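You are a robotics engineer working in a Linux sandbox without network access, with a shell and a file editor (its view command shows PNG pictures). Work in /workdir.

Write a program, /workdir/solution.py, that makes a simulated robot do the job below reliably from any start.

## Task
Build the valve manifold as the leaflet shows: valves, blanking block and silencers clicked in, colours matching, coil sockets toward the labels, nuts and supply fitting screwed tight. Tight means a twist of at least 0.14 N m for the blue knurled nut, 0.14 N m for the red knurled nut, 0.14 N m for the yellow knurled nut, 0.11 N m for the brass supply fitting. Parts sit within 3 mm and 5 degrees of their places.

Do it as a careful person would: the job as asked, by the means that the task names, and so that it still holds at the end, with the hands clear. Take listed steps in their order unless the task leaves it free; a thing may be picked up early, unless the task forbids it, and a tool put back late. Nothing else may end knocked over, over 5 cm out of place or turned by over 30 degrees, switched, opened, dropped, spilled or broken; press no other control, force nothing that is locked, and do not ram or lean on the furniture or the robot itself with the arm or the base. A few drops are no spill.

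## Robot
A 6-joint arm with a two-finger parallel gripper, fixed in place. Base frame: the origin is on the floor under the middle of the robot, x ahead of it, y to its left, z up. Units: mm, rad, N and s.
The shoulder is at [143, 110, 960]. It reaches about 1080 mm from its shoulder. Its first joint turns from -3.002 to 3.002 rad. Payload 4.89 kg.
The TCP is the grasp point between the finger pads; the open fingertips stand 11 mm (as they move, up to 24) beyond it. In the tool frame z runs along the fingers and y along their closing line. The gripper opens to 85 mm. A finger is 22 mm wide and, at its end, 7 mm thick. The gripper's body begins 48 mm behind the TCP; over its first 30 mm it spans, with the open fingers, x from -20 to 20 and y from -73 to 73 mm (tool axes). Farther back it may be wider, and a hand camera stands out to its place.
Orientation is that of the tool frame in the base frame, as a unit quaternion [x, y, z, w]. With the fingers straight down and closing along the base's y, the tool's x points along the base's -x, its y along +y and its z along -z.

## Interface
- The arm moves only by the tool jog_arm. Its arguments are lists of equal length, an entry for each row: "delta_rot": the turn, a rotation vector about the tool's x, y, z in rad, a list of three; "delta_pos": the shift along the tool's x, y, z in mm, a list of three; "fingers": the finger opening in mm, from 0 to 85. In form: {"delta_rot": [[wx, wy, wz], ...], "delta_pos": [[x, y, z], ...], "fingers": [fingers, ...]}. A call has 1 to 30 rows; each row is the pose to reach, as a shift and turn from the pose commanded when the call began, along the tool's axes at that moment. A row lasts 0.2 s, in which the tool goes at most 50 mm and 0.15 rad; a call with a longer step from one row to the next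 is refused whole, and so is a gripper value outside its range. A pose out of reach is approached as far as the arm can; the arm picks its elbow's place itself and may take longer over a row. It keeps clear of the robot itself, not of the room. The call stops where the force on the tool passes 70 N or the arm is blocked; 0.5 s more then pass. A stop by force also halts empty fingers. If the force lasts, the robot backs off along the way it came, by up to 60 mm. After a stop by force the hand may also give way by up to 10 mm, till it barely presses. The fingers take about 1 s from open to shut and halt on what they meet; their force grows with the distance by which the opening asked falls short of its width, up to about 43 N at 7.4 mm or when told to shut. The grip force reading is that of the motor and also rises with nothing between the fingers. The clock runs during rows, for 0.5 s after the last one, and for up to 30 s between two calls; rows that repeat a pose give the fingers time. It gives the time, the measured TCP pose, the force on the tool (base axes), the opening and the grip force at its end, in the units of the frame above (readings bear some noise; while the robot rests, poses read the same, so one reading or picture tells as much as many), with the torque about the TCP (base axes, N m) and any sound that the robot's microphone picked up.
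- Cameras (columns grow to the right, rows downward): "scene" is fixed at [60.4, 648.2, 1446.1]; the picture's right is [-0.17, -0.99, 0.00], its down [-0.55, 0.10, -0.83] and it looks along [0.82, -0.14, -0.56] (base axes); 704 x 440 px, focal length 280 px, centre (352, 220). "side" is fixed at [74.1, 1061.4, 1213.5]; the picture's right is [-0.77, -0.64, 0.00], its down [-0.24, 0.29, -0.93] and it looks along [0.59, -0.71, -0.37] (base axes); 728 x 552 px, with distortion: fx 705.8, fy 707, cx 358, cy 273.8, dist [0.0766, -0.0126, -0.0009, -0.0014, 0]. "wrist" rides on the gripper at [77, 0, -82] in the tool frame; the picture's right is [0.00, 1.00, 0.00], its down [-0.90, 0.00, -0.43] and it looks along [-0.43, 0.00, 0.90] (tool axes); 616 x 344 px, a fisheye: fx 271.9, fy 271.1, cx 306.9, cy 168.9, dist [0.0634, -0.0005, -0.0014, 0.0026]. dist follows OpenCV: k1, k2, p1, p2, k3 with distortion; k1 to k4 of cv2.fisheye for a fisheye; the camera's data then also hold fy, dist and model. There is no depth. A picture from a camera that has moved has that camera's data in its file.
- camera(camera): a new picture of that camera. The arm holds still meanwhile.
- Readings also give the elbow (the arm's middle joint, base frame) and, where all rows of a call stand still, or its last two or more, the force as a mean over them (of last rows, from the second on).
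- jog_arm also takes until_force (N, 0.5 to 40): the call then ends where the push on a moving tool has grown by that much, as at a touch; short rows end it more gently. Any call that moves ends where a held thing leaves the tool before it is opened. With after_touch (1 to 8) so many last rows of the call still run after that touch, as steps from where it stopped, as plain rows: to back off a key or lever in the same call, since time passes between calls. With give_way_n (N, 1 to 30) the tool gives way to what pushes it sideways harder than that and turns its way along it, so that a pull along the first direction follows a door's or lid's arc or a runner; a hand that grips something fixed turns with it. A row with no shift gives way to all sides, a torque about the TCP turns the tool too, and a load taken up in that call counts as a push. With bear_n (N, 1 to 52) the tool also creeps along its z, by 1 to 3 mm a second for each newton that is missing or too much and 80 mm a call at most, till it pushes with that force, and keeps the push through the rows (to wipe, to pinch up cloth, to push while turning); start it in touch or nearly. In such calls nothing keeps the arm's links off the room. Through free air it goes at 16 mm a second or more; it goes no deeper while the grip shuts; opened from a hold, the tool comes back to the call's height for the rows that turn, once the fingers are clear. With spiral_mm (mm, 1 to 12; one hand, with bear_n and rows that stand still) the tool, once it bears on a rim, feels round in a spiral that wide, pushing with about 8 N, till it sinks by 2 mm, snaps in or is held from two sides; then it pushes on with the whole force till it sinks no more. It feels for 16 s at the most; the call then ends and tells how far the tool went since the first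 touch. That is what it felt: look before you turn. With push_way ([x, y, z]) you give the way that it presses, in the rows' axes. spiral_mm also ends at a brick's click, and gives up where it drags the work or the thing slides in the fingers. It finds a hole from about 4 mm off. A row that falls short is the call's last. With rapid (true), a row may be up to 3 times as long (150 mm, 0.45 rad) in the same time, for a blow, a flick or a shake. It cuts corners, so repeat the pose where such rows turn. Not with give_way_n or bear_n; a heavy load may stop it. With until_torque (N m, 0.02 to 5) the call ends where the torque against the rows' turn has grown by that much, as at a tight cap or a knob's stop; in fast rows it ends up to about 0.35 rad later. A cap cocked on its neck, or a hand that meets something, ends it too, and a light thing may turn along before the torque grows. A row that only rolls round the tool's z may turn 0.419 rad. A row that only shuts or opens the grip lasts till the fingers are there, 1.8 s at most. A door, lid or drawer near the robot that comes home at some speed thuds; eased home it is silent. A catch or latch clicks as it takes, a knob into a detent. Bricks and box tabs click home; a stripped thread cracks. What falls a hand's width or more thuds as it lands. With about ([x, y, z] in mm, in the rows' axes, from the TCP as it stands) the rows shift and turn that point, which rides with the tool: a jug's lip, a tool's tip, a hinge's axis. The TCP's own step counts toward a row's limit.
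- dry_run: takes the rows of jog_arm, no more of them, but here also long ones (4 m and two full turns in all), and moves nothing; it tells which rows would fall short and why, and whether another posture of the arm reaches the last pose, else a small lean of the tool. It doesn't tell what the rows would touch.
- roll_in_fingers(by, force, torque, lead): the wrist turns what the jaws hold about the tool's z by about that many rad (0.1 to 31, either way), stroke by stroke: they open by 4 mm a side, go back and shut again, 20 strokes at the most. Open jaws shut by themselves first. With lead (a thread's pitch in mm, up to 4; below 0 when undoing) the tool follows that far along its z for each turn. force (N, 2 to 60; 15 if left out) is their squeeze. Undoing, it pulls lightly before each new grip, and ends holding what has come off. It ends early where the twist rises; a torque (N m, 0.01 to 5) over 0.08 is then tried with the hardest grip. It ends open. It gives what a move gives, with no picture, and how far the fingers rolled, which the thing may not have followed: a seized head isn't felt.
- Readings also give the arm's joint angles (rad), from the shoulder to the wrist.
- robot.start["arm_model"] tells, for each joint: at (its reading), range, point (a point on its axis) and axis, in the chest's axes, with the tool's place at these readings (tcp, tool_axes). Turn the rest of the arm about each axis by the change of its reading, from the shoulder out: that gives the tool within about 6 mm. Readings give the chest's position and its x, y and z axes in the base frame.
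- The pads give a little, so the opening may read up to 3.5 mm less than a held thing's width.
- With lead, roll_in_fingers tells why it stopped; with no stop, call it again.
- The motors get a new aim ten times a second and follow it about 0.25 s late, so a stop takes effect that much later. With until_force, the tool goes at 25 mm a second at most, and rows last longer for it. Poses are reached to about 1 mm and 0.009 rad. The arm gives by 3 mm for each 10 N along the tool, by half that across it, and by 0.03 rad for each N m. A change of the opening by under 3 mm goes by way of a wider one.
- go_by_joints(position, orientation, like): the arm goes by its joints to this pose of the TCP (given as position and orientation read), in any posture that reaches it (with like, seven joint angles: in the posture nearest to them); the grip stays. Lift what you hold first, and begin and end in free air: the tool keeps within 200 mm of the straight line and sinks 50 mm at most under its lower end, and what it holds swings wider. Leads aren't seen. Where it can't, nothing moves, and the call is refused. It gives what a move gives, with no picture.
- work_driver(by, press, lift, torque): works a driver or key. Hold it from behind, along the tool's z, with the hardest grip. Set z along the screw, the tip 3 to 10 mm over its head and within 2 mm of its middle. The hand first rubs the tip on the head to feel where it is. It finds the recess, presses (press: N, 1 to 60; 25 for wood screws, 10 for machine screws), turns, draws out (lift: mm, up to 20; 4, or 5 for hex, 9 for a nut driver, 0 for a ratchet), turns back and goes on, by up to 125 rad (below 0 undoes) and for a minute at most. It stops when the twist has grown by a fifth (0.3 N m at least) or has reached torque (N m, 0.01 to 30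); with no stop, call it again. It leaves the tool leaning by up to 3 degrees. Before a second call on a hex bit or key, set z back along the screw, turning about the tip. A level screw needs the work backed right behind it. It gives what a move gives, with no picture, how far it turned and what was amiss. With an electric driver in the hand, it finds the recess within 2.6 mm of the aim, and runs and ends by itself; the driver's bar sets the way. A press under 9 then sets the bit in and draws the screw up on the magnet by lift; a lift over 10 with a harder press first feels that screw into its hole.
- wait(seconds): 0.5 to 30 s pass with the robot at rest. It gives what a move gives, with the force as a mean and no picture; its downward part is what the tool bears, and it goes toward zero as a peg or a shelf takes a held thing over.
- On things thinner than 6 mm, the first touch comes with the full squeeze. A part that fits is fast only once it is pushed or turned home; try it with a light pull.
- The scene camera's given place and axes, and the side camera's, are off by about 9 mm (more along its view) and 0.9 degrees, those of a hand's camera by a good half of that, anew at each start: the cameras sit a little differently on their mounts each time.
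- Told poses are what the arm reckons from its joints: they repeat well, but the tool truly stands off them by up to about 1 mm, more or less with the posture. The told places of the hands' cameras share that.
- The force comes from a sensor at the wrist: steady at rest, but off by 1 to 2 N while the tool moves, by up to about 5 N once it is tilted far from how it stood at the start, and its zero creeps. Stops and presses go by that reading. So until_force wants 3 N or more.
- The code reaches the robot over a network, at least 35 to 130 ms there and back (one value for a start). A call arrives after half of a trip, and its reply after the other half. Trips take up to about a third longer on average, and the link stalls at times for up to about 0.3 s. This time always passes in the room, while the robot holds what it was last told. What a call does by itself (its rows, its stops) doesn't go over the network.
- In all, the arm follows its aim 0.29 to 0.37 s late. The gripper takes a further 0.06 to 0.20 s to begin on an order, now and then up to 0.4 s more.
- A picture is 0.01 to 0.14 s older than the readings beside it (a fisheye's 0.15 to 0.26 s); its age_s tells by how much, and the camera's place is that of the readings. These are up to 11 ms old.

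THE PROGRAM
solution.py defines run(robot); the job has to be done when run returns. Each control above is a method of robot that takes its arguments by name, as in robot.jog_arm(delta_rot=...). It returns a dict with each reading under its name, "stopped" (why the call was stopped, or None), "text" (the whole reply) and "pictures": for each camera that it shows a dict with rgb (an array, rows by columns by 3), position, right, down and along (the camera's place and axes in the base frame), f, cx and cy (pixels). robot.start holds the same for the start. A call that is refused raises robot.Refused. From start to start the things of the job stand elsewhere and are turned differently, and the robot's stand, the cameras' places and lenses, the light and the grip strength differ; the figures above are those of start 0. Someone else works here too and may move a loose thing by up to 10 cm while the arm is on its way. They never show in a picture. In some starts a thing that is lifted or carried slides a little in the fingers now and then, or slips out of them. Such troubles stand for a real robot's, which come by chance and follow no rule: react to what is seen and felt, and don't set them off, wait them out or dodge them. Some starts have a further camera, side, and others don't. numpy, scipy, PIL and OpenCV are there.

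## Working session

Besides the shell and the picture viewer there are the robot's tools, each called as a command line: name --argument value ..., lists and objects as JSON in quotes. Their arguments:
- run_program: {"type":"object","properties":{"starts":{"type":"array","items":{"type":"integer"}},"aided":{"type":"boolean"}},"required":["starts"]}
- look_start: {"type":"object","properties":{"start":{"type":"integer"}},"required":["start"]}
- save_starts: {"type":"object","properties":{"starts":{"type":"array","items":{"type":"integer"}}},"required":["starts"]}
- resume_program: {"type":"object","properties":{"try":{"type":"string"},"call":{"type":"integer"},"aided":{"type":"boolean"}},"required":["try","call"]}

Start 0 reads:
time_s: 0.0
position: [466.7, -138.6, 1068.2]
orientation: [0.0, 1.0, 0.0, 0.0]
ft_force: [0.0, 0.0, 0.0]
ft_torque: [0.0, 0.0, 0.0]
grip_width: 85.1
finger_force: 0.0
joint angles: [-0.646, -0.185, 0.0, 1.929, 1.744, 1.571, -0.646]
elbow: [1.8, 51.9, 1377.8]
chest position: [-0.0, -0.0, 960.1]
chest axes: [[1.0, 0.0, 0.0], [0.0, 1.0, 0.0], [0.0, 0.0, 1.0]]
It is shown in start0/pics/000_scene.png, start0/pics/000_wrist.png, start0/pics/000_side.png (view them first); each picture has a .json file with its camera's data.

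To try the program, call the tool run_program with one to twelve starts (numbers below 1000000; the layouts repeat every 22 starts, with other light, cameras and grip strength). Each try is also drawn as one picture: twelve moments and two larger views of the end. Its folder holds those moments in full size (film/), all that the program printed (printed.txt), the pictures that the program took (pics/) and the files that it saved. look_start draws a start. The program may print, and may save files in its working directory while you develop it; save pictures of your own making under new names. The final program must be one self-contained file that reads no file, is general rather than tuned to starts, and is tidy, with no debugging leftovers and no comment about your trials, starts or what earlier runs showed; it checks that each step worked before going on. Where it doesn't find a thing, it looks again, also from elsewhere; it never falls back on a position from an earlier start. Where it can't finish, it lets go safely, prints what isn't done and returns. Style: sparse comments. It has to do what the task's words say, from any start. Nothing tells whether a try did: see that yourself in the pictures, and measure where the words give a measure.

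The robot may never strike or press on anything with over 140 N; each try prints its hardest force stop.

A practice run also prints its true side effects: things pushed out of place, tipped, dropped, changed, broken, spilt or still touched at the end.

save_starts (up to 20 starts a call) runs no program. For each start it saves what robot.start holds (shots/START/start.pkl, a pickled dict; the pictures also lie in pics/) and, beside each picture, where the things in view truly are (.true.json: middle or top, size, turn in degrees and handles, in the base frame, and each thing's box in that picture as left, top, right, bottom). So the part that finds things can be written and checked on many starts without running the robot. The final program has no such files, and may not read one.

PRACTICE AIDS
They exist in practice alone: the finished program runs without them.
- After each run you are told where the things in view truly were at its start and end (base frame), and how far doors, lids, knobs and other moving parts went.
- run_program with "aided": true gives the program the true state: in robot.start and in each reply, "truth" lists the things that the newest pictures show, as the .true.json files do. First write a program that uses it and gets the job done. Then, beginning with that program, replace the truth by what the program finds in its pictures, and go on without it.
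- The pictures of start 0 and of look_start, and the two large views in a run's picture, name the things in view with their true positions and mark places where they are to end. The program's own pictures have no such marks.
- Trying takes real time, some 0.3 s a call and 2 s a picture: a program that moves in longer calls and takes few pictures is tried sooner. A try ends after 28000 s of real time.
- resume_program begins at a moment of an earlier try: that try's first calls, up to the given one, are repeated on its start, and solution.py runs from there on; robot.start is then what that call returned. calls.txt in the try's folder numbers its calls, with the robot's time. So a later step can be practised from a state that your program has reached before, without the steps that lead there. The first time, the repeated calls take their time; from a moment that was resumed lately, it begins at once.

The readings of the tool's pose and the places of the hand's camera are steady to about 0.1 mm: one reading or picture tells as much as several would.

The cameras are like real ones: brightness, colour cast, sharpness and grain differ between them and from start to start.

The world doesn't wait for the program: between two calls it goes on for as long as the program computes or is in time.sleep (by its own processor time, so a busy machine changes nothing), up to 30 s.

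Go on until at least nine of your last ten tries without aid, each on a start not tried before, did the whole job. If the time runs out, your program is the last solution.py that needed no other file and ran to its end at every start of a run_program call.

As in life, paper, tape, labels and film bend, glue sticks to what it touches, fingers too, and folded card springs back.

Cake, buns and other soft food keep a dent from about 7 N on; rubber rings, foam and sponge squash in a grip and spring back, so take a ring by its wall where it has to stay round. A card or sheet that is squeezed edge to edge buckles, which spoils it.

```bash
cd /workdir; ls -laR . | head -50; cat start0/pics/*.json; nproc; free -g; python3 -c "import cv2, scipy, numpy; print(cv2.__version__, scipy.__version__, numpy.__version__)"
```

```text
.:
total 16
drwxr-xr-x  4 agent agent 4096 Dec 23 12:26 .
drwxr-xr-x 22 root  root  4096 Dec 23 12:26 ..
drwxr-xr-x  2 agent agent 4096 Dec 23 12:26 pics
drwxr-xr-x  3 agent agent 4096 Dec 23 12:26 start0

./pics:
total 8
drwxr-xr-x 2 agent agent 4096 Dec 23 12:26 .
drwxr-xr-x 4 agent agent 4096 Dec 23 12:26 ..

./start0:
total 12
drwxr-xr-x 3 agent agent 4096 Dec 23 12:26 .
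drwxr-xr-x 4 agent agent 4096 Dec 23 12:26 ..
drwxr-xr-x 2 agent agent 4096 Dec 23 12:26 pics

./start0/pics:
total 1332
drwxr-xr-x 2 agent agent   4096 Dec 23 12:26 .
drwxr-xr-x 3 agent agent   4096 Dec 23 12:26 ..
-rw-r--r-- 1 agent agent    194 Jan  1  1970 000_scene.json
-rw-r--r-- 1 agent agent 423159 Jan  1  1970 000_scene.png
-rw-r--r-- 1 agent agent    275 Jan  1  1970 000_side.json
-rw-r--r-- 1 agent agent 626259 Jan  1  1970 000_side.png
-rw-r--r-- 1 agent agent    269 Jan  1  1970 000_wrist.json
-rw-r--r-- 1 agent agent 290095 Jan  1  1970 000_wrist.png
{"position": [60.4, 648.2, 1446.1], "right": [-0.1712, -0.9852, 0.0], "down": [-0.5527, 0.096, -0.8278], "along": [0.8156, -0.1417, -0.561], "f": 279.8, "cx": 352.0, "cy": 220.0, "age_s": 0.047}{"position": [74.1, 1061.4, 1213.5], "right": [-0.7696, -0.6385, 0.0], "down": [-0.2391, 0.2882, -0.9272], "along": [0.592, -0.7136, -0.3745], "f": 705.8, "cx": 358.0, "cy": 273.8, "fy": 707.0, "dist": [0.0766, -0.0126, -0.0009, -0.0014, 0], "model": "radial", "age_s": 0.03}{"position": [390.4, -138.0, 1150.2], "right": [0.0004, 1.0, 0.0002], "down": [0.9028, -0.0005, 0.4302], "along": [0.4302, -0.0, -0.9028], "f": 271.9, "cx": 306.9, "cy": 168.9, "fy": 271.1, "dist": [0.0634, -0.0005, -0.0014, 0.0026], "model": "fisheye", "age_s": 0.208}2
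               total        used        free      shared  buff/cache   available
Mem:               3           0           3           0           0           3
Swap:              0           0           0
4.12.0 1.16.1 2.3.5
```

View /workdir/start0/pics/000_scene.png

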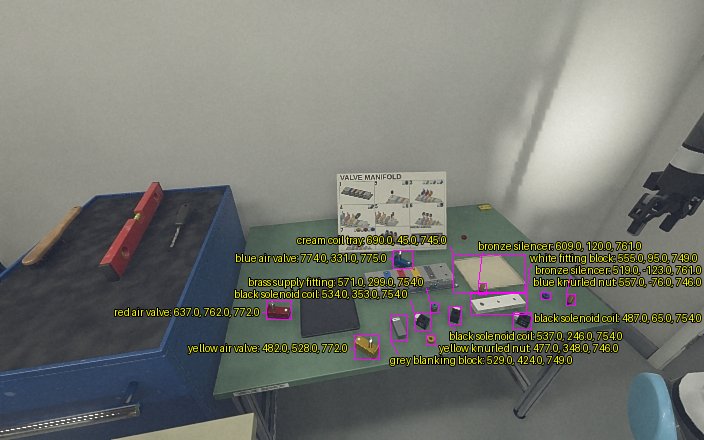

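View /workdir/start0/pics/000_wrist.png

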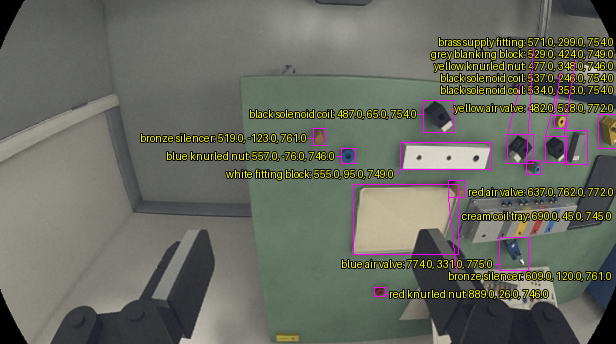

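View /workdir/start0/pics/000_side.png

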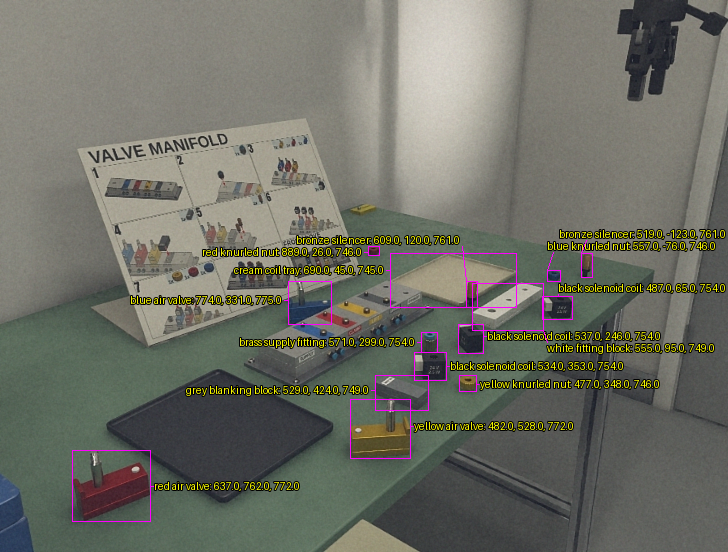

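save_starts --starts '[0,1,2,3,4,5,6,7,8,9,10,11]'

```text
shots/0: start.pkl, pics/000_scene.true.json, pics/000_wrist.true.json, pics/000_side.true.json
shots/1: start.pkl, pics/000_scene.true.json, pics/000_wrist.true.json, pics/000_side.true.json
shots/2: start.pkl, pics/000_scene.true.json, pics/000_wrist.true.json, pics/000_side.true.json
shots/3: start.pkl, pics/000_scene.true.json, pics/000_wrist.true.json, pics/000_side.true.json
shots/4: start.pkl, pics/000_scene.true.json, pics/000_wrist.true.json, pics/000_side.true.json
shots/5: start.pkl, pics/000_scene.true.json, pics/000_wrist.true.json, pics/000_side.true.json
shots/6: start.pkl, pics/000_scene.true.json, pics/000_wrist.true.json, pics/000_side.true.json
shots/7: start.pkl, pics/000_scene.true.json, pics/000_wrist.true.json, pics/000_side.true.json
shots/8: start.pkl, pics/000_scene.true.json, pics/000_wrist.true.json, pics/000_side.true.json
shots/9: start.pkl, pics/000_scene.true.json, pics/000_wrist.true.json, pics/000_side.true.json
shots/10: start.pkl, pics/000_scene.true.json, pics/000_wrist.true.json, pics/000_side.true.json
shots/11: start.pkl, pics/000_scene.true.json, pics/000_wrist.true.json, pics/000_side.true.json
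```

```bash
cd /workdir; ls shots/0 shots/0/pics; cat shots/0/pics/000_scene.true.json; echo; python3 -c "
import pickle
d=pickle.load(open('shots/0/start.pkl','rb'))
for k,v in d.items():
    if k=='pictures':
        for c,p in v.items(): print(c,{a:(b if a!='rgb' else b.shape) for a,b in p.items()})
    else: print(k,':',v)
"
```

```text
shots/0:
pics
start.pkl

shots/0/pics:
000_scene.json
000_scene.png
000_scene.true.json
000_side.json
000_side.png
000_side.true.json
000_wrist.json
000_wrist.png
000_wrist.true.json
{"time_s": 0.0, "things": [{"name": "black solenoid coil", "centre": [534.0, 353.0, 754.0], "size": [24.0, 40.0, 28.0], "yaw": 130.0, "tilt": 0, "foot_top_z": [740.0, 768.0], "box": [414, 313, 430, 330]}, {"name": "black solenoid coil", "centre": [487.0, 65.0, 754.0], "size": [24.0, 40.0, 28.0], "yaw": 133.0, "tilt": 0, "foot_top_z": [740.0, 768.0], "box": [513, 312, 531, 329]}, {"name": "black solenoid coil", "centre": [537.0, 246.0, 754.0], "size": [24.0, 40.0, 28.0], "yaw": 55.0, "tilt": 0, "foot_top_z": [740.0, 768.0], "box": [449, 306, 461, 324]}, {"name": "blue air valve", "centre": [774.0, 331.0, 775.0], "size": [24.0, 64.0, 64.0], "yaw": -49.0, "tilt": 6, "foot_top_z": [740.0, 810.0], "box": [393, 250, 412, 268]}, {"name": "blue knurled nut", "centre": [557.0, -76.0, 746.0], "size": [22.0, 22.0, 12.0], "yaw": -44.0, "tilt": 0, "foot_top_z": [740.0, 752.0], "box": [541, 292, 550, 299]}, {"name": "red air valve", "centre": [637.0, 762.0, 772.0], "size": [24.0, 64.0, 64.0], "yaw": -15.0, "tilt": 0, "foot_top_z": [740.0, 804.0], "box": [266, 300, 291, 319]}, {"name": "red knurled nut", "centre": [889.0, 26.0, 746.0], "size": [22.0, 22.0, 12.0], "yaw": 107.0, "tilt": 0, "foot_top_z": [740.0, 752.0]}, {"name": "yellow air valve", "centre": [482.0, 528.0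, 772.0], "size": [24.0, 64.0, 64.0], "yaw": 135.0, "tilt": 0, "foot_top_z": [740.0, 804.0], "box": [354, 335, 379, 359]}, {"name": "yellow knurled nut", "centre": [477.0, 348.0, 746.0], "size": [22.0, 22.0, 12.0], "yaw": -41.0, "tilt": 0, "foot_top_z": [740.0, 752.0], "box": [426, 335, 435, 344]}, {"name": "grey blanking block", "centre": [529.0, 424.0, 749.0], "size": [24.0, 64.0, 18.0], "yaw": 93.0, "tilt": 0, "foot_top_z": [740.0, 758.0], "box": [390, 315, 407, 340]}, {"name": "bronze silencer", "centre": [609.0, 120.0, 761.0], "size": [16.0, 16.0, 42.0], "yaw": 2.0, "tilt": 0, "foot_top_z": [740.0, 782.0], "box": [478, 283, 486, 294]}, {"name": "bronze silencer", "centre": [519.0, -123.0, 761.0], "size": [16.0, 16.0, 42.0], "yaw": 69.0, "tilt": 0, "foot_top_z": [740.0, 782.0], "box": [566, 294, 575, 305]}, {"name": "brass supply fitting", "centre": [571.0, 299.0, 754.0], "size": [22.0, 22.0, 29.0], "yaw": -106.0, "tilt": 0, "foot_top_z": [740.0, 769.0], "box": [430, 303, 438, 312]}, {"name": "white fitting block", "centre": [555.0, 95.0, 749.0], "size": [160.0, 40.0, 18.0], "yaw": -90.0, "tilt": 0, "foot_top_z": [740.0, 758.0], "box": [470, 293, 526, 314]}, {"name": "cream coil tray", "centre": [690.0, 45.0, 745.0], "size": [190.0, 150.0, 10.0], "yaw": -90.0, "tilt": 0, "foot_top_z": [740.0, 750.0], "box": [453, 254, 525, 292]}]}
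stopped : None
text : time_s: 0.0
position: [466.7, -138.6, 1068.2]
orientation: [0.0, 1.0, 0.0, 0.0]
ft_force: [0.0, 0.0, 0.0]
ft_torque: [0.0, 0.0, 0.0]
grip_width: 85.1
finger_force: 0.0
joint angles: [-0.646, -0.185, 0.0, 1.929, 1.744, 1.571, -0.646]
elbow: [1.8, 51.9, 1377.8]
chest position: [-0.0, -0.0, 960.1]
chest axes: [[1.0, 0.0, 0.0], [0.0, 1.0, 0.0], [0.0, 0.0, 1.0]]
time_s : 0.0
position : [466.7, -138.6, 1068.2]
orientation : [0.0, 1.0, 0.0, 0.0]
ft_force : [0.0, 0.0, 0.0]
ft_torque : [0.0, 0.0, 0.0]
grip_width : 85.1
finger_force : 0.0
joint angles : [-0.646, -0.185, 0.0, 1.929, 1.744, 1.571, -0.646]
elbow : [1.8, 51.9, 1377.8]
chest position : [-0.0, -0.0, 960.1]
chest axes : [[1.0, 0.0, 0.0], [0.0, 1.0, 0.0], [0.0, 0.0, 1.0]]
scene {'position': array([  60.4,  648.2, 1446.1]), 'right': array([-0.1712, -0.9852,  0.    ]), 'down': array([-0.5527,  0.096 , -0.8278]), 'along': array([ 0.8156, -0.1417, -0.561 ]), 'f': 279.8, 'cx': 352.0, 'cy': 220.0, 'age_s': 0.047, 'rgb': (440, 704, 3)}
wrist {'position': array([ 390.4, -138. , 1150.2]), 'right': array([4.e-04, 1.e+00, 2.e-04]), 'down': array([ 9.028e-01, -5.000e-04,  4.302e-01]), 'along': array([ 0.4302, -0.    , -0.9028]), 'f': 271.9, 'cx': 306.9, 'cy': 168.9, 'fy': 271.1, 'dist': array([ 0.0634, -0.0005, -0.0014,  0.0026]), 'model': 'fisheye', 'age_s': 0.208, 'rgb': (344, 616, 3)}
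side {'position': array([  74.1, 1061.4, 1213.5]), 'right': array([-0.7696, -0.6385,  0.    ]), 'down': array([-0.2391,  0.2882, -0.9272]), 'along': array([ 0.592 , -0.7136, -0.3745]), 'f': 705.8, 'cx': 358.0, 'cy': 273.8, 'fy': 707.0, 'dist': array([ 0.0766, -0.0126, -0.0009, -0.0014,  0.    ]), 'model': 'radial', 'age_s': 0.03, 'rgb': (552, 728, 3)}
arm_model : {'at': [-0.64542, -0.18413, 0.0, 1.92841, 1.74393, 1.57132, -0.64507], 'range': [[-2.96706, 2.96706], [-1.65806, 1.95477], [0.0, 0.0], [0.03491, 2.86234], [-1.15192, 4.76475], [-2.96706, 2.96706], [-3.05433, 3.05433]], 'point': [[60.0, 0.0, 0.0], [143.0, 110.2, 0.0], [143.0, 110.2, 0.0], [2.0, 52.4, 417.8], [310.5, -179.8, 350.2], [386.9, -78.4, 350.2], [466.7, -138.6, 250.2]], 'axis': [[0.0, 0.0, 1.0], [0.6015, 0.7989, 0.0], [0.0, 0.0, 0.0], [0.6015, 0.7989, 0.0], [-0.6015, -0.7989, 0.0], [-0.7989, 0.6015, 0.0002], [-0.0005, -0.0003, -1.0]], 'slides': [False, False, False, False, False, False, False], 'tcp': [466.7, -138.6, 108.1], 'tool_axes': [[-1.0, 0.0002, 0.0005], [0.0002, 1.0, -0.0003], [-0.0005, -0.0003, -1.0]]}
```

```bash
cd /workdir; cat > mont.py <<'E'
import sys,cv2,numpy as np
def mont(files,out,cols=2,scale=1.0):
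    ims=[cv2.imread(f) if isinstance(f,str) else f for f in files]
    ims=[cv2.resize(i,None,fx=scale,fy=scale,interpolation=cv2.INTER_CUBIC if scale>1 else cv2.INTER_AREA) for i in ims]
    h=max(i.shape[0] for i in ims);w=max(i.shape[1] for i in ims)
    rows=(len(ims)+cols-1)//cols
    M=np.zeros((rows*h,cols*w,3),np.uint8)
    for k,i in enumerate(ims):
        M[k//cols*h:k//cols*h+i.shape[0],k%cols*w:k%cols*w+i.shape[1]]=i
    cv2.imwrite(out,M)
if __name__=='__main__':
    mont(sys.argv[4:],sys.argv[1],int(sys.argv[2]),float(sys.argv[3]))
E
mkdir -p v; python3 mont.py v/a.png 2 1 shots/{1,2,3,4,5,6}/pics/000_side.png; python3 mont.py v/b.png 2 1 shots/{1,2,3,4,5,6}/pics/000_scene.png;  python3 -c "
import cv2
i=cv2.imread('shots/0/pics/000_side.png')
cv2.imwrite('v/c.png',cv2.resize(i[110:400,70:460],None,fx=4,fy=4,interpolation=cv2.INTER_CUBIC))"
```

```text
(no output)
```

View /workdir/v/a.png

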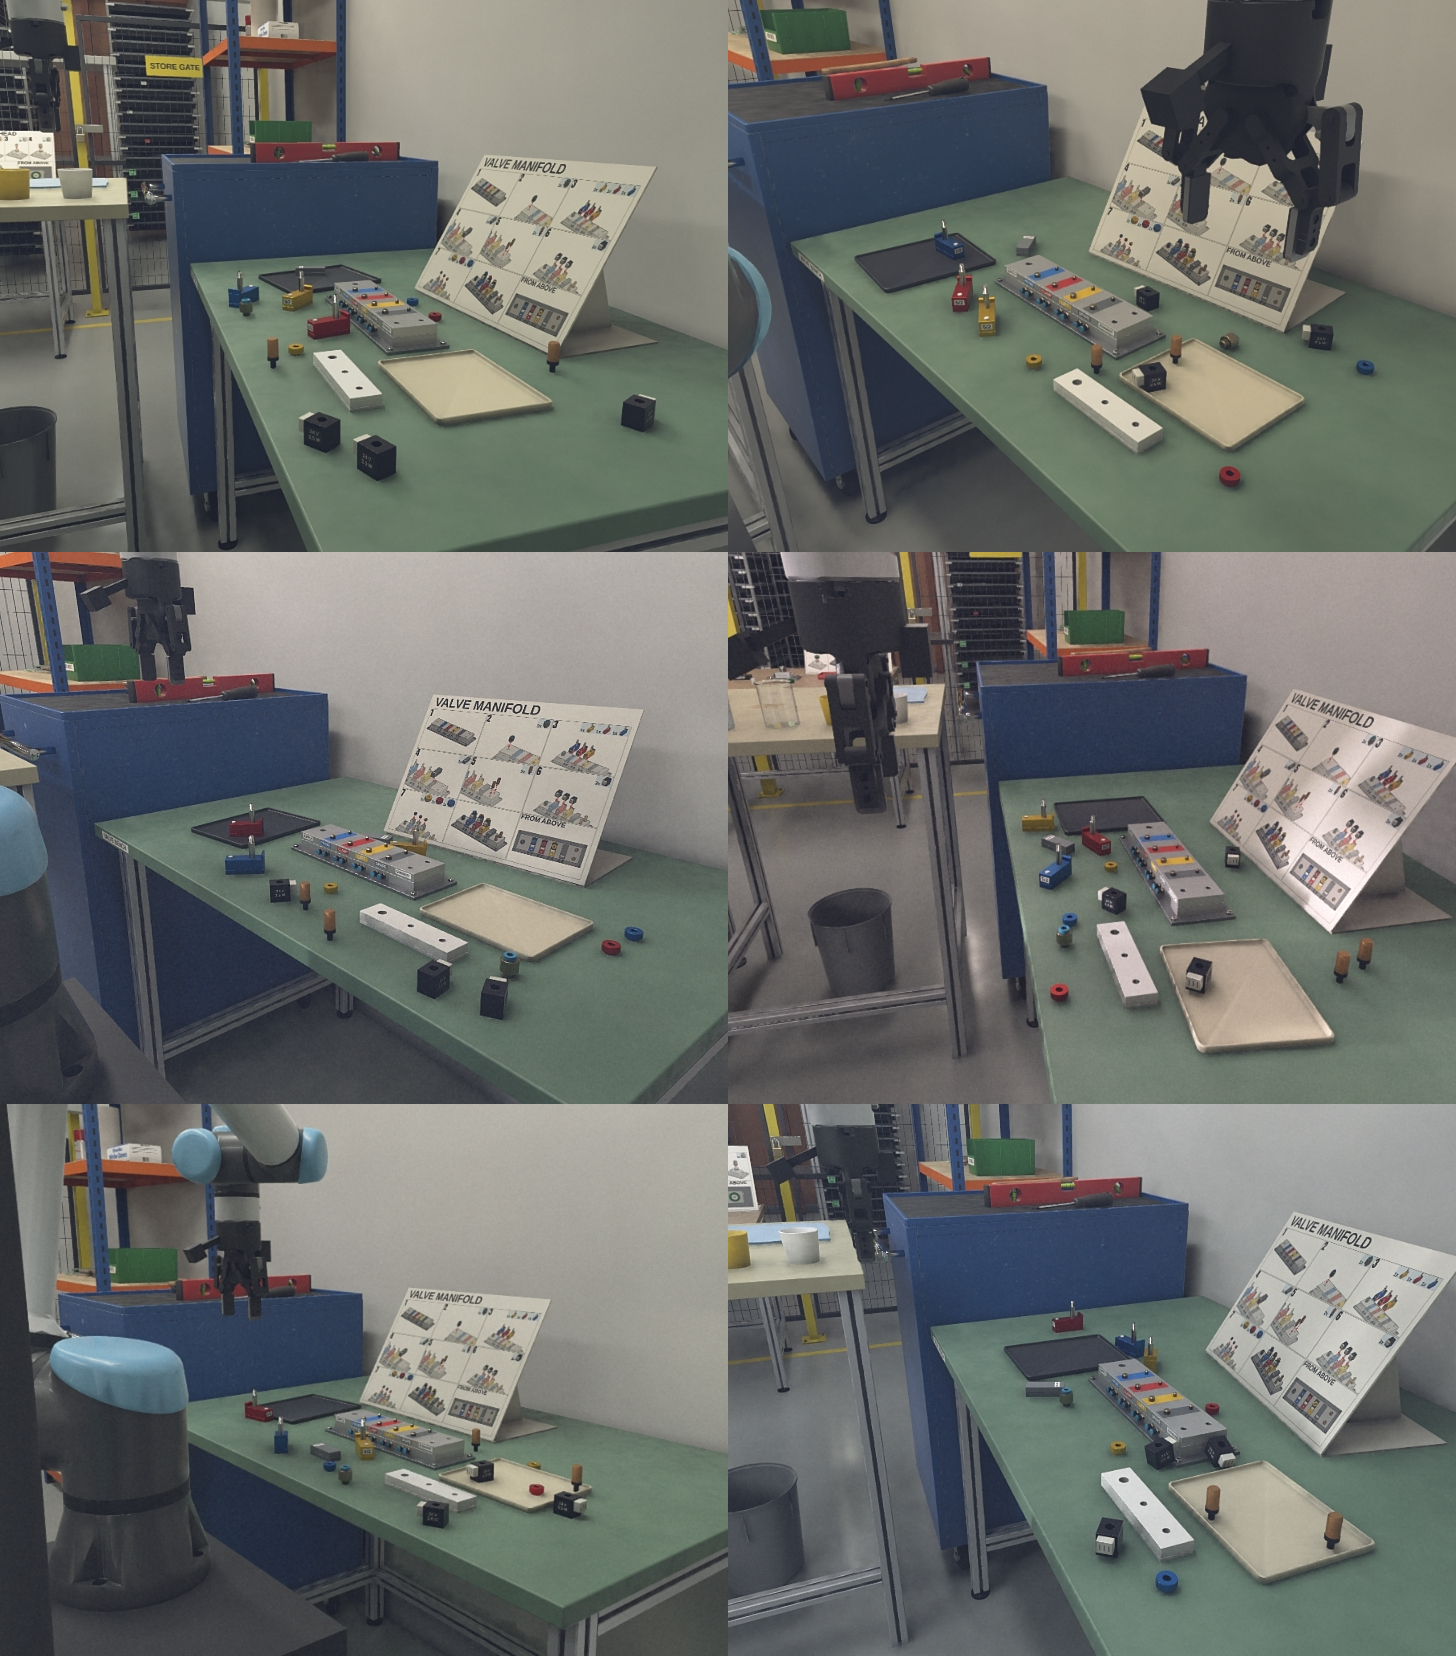

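View /workdir/v/b.png

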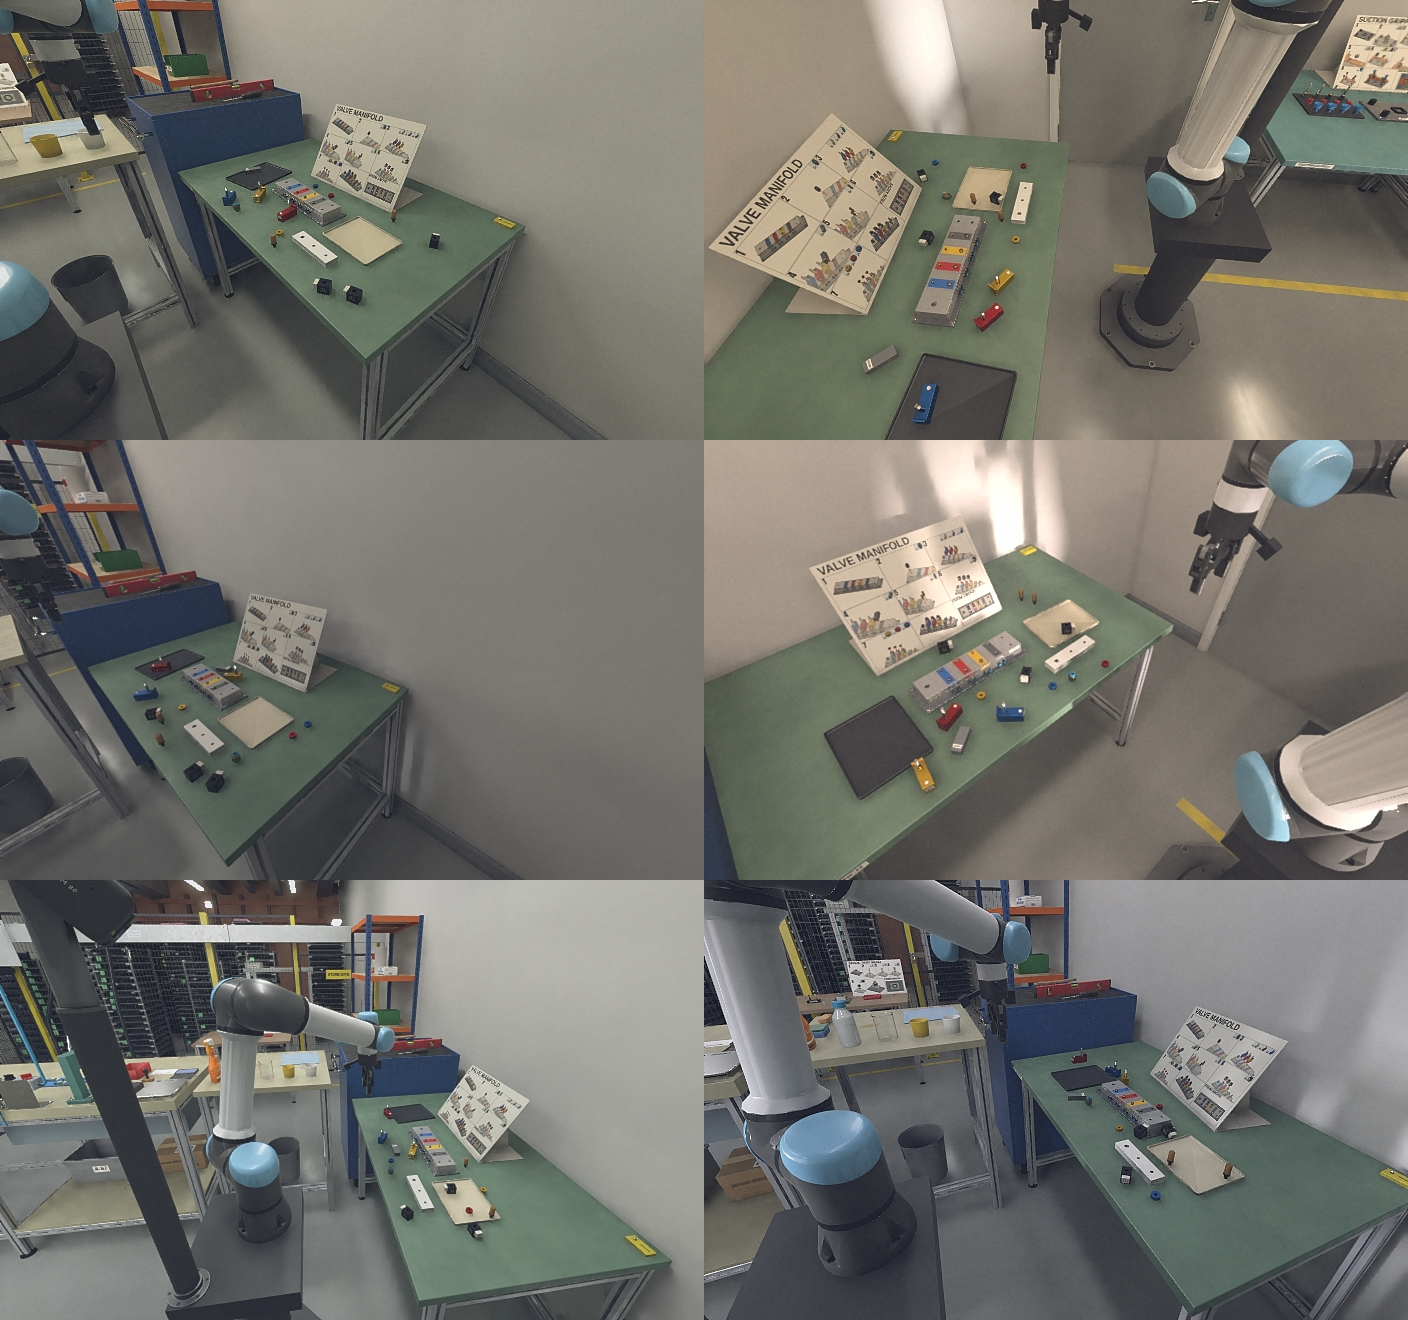

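View /workdir/v/c.png

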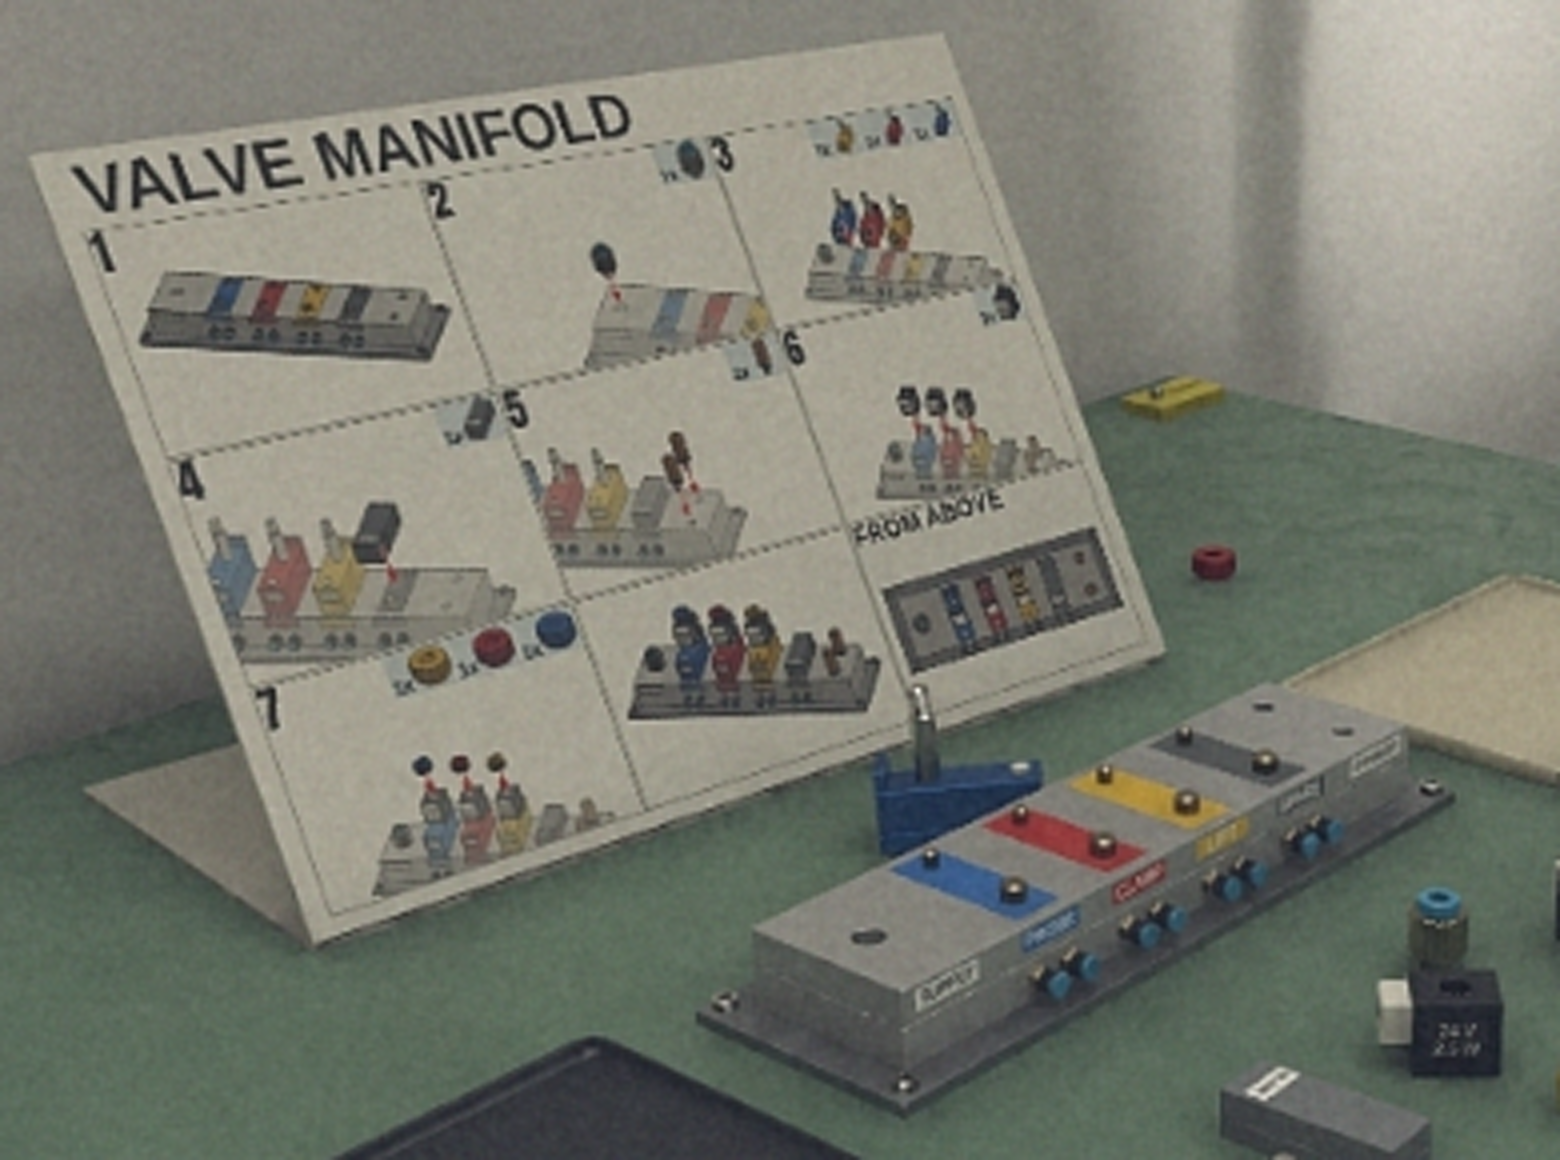

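save_starts --starts '[12,13,14,15,16,17,18,19,20,21]'

```text
shots/12: start.pkl, pics/000_scene.true.json, pics/000_wrist.true.json, pics/000_side.true.json
shots/13: start.pkl, pics/000_scene.true.json, pics/000_wrist.true.json, pics/000_side.true.json
shots/14: start.pkl, pics/000_scene.true.json, pics/000_wrist.true.json, pics/000_side.true.json
shots/15: start.pkl, pics/000_scene.true.json, pics/000_wrist.true.json, pics/000_side.true.json
shots/16: start.pkl, pics/000_scene.true.json, pics/000_wrist.true.json, pics/000_side.true.json
shots/17: start.pkl, pics/000_scene.true.json, pics/000_wrist.true.json, pics/000_side.true.json
shots/18: start.pkl, pics/000_scene.true.json, pics/000_wrist.true.json, pics/000_side.true.json
shots/19: start.pkl, pics/000_scene.true.json, pics/000_wrist.true.json, pics/000_side.true.json
shots/20: start.pkl, pics/000_scene.true.json, pics/000_wrist.true.json, pics/000_side.true.json
shots/21: start.pkl, pics/000_scene.true.json, pics/000_wrist.true.json, pics/000_side.true.json
```

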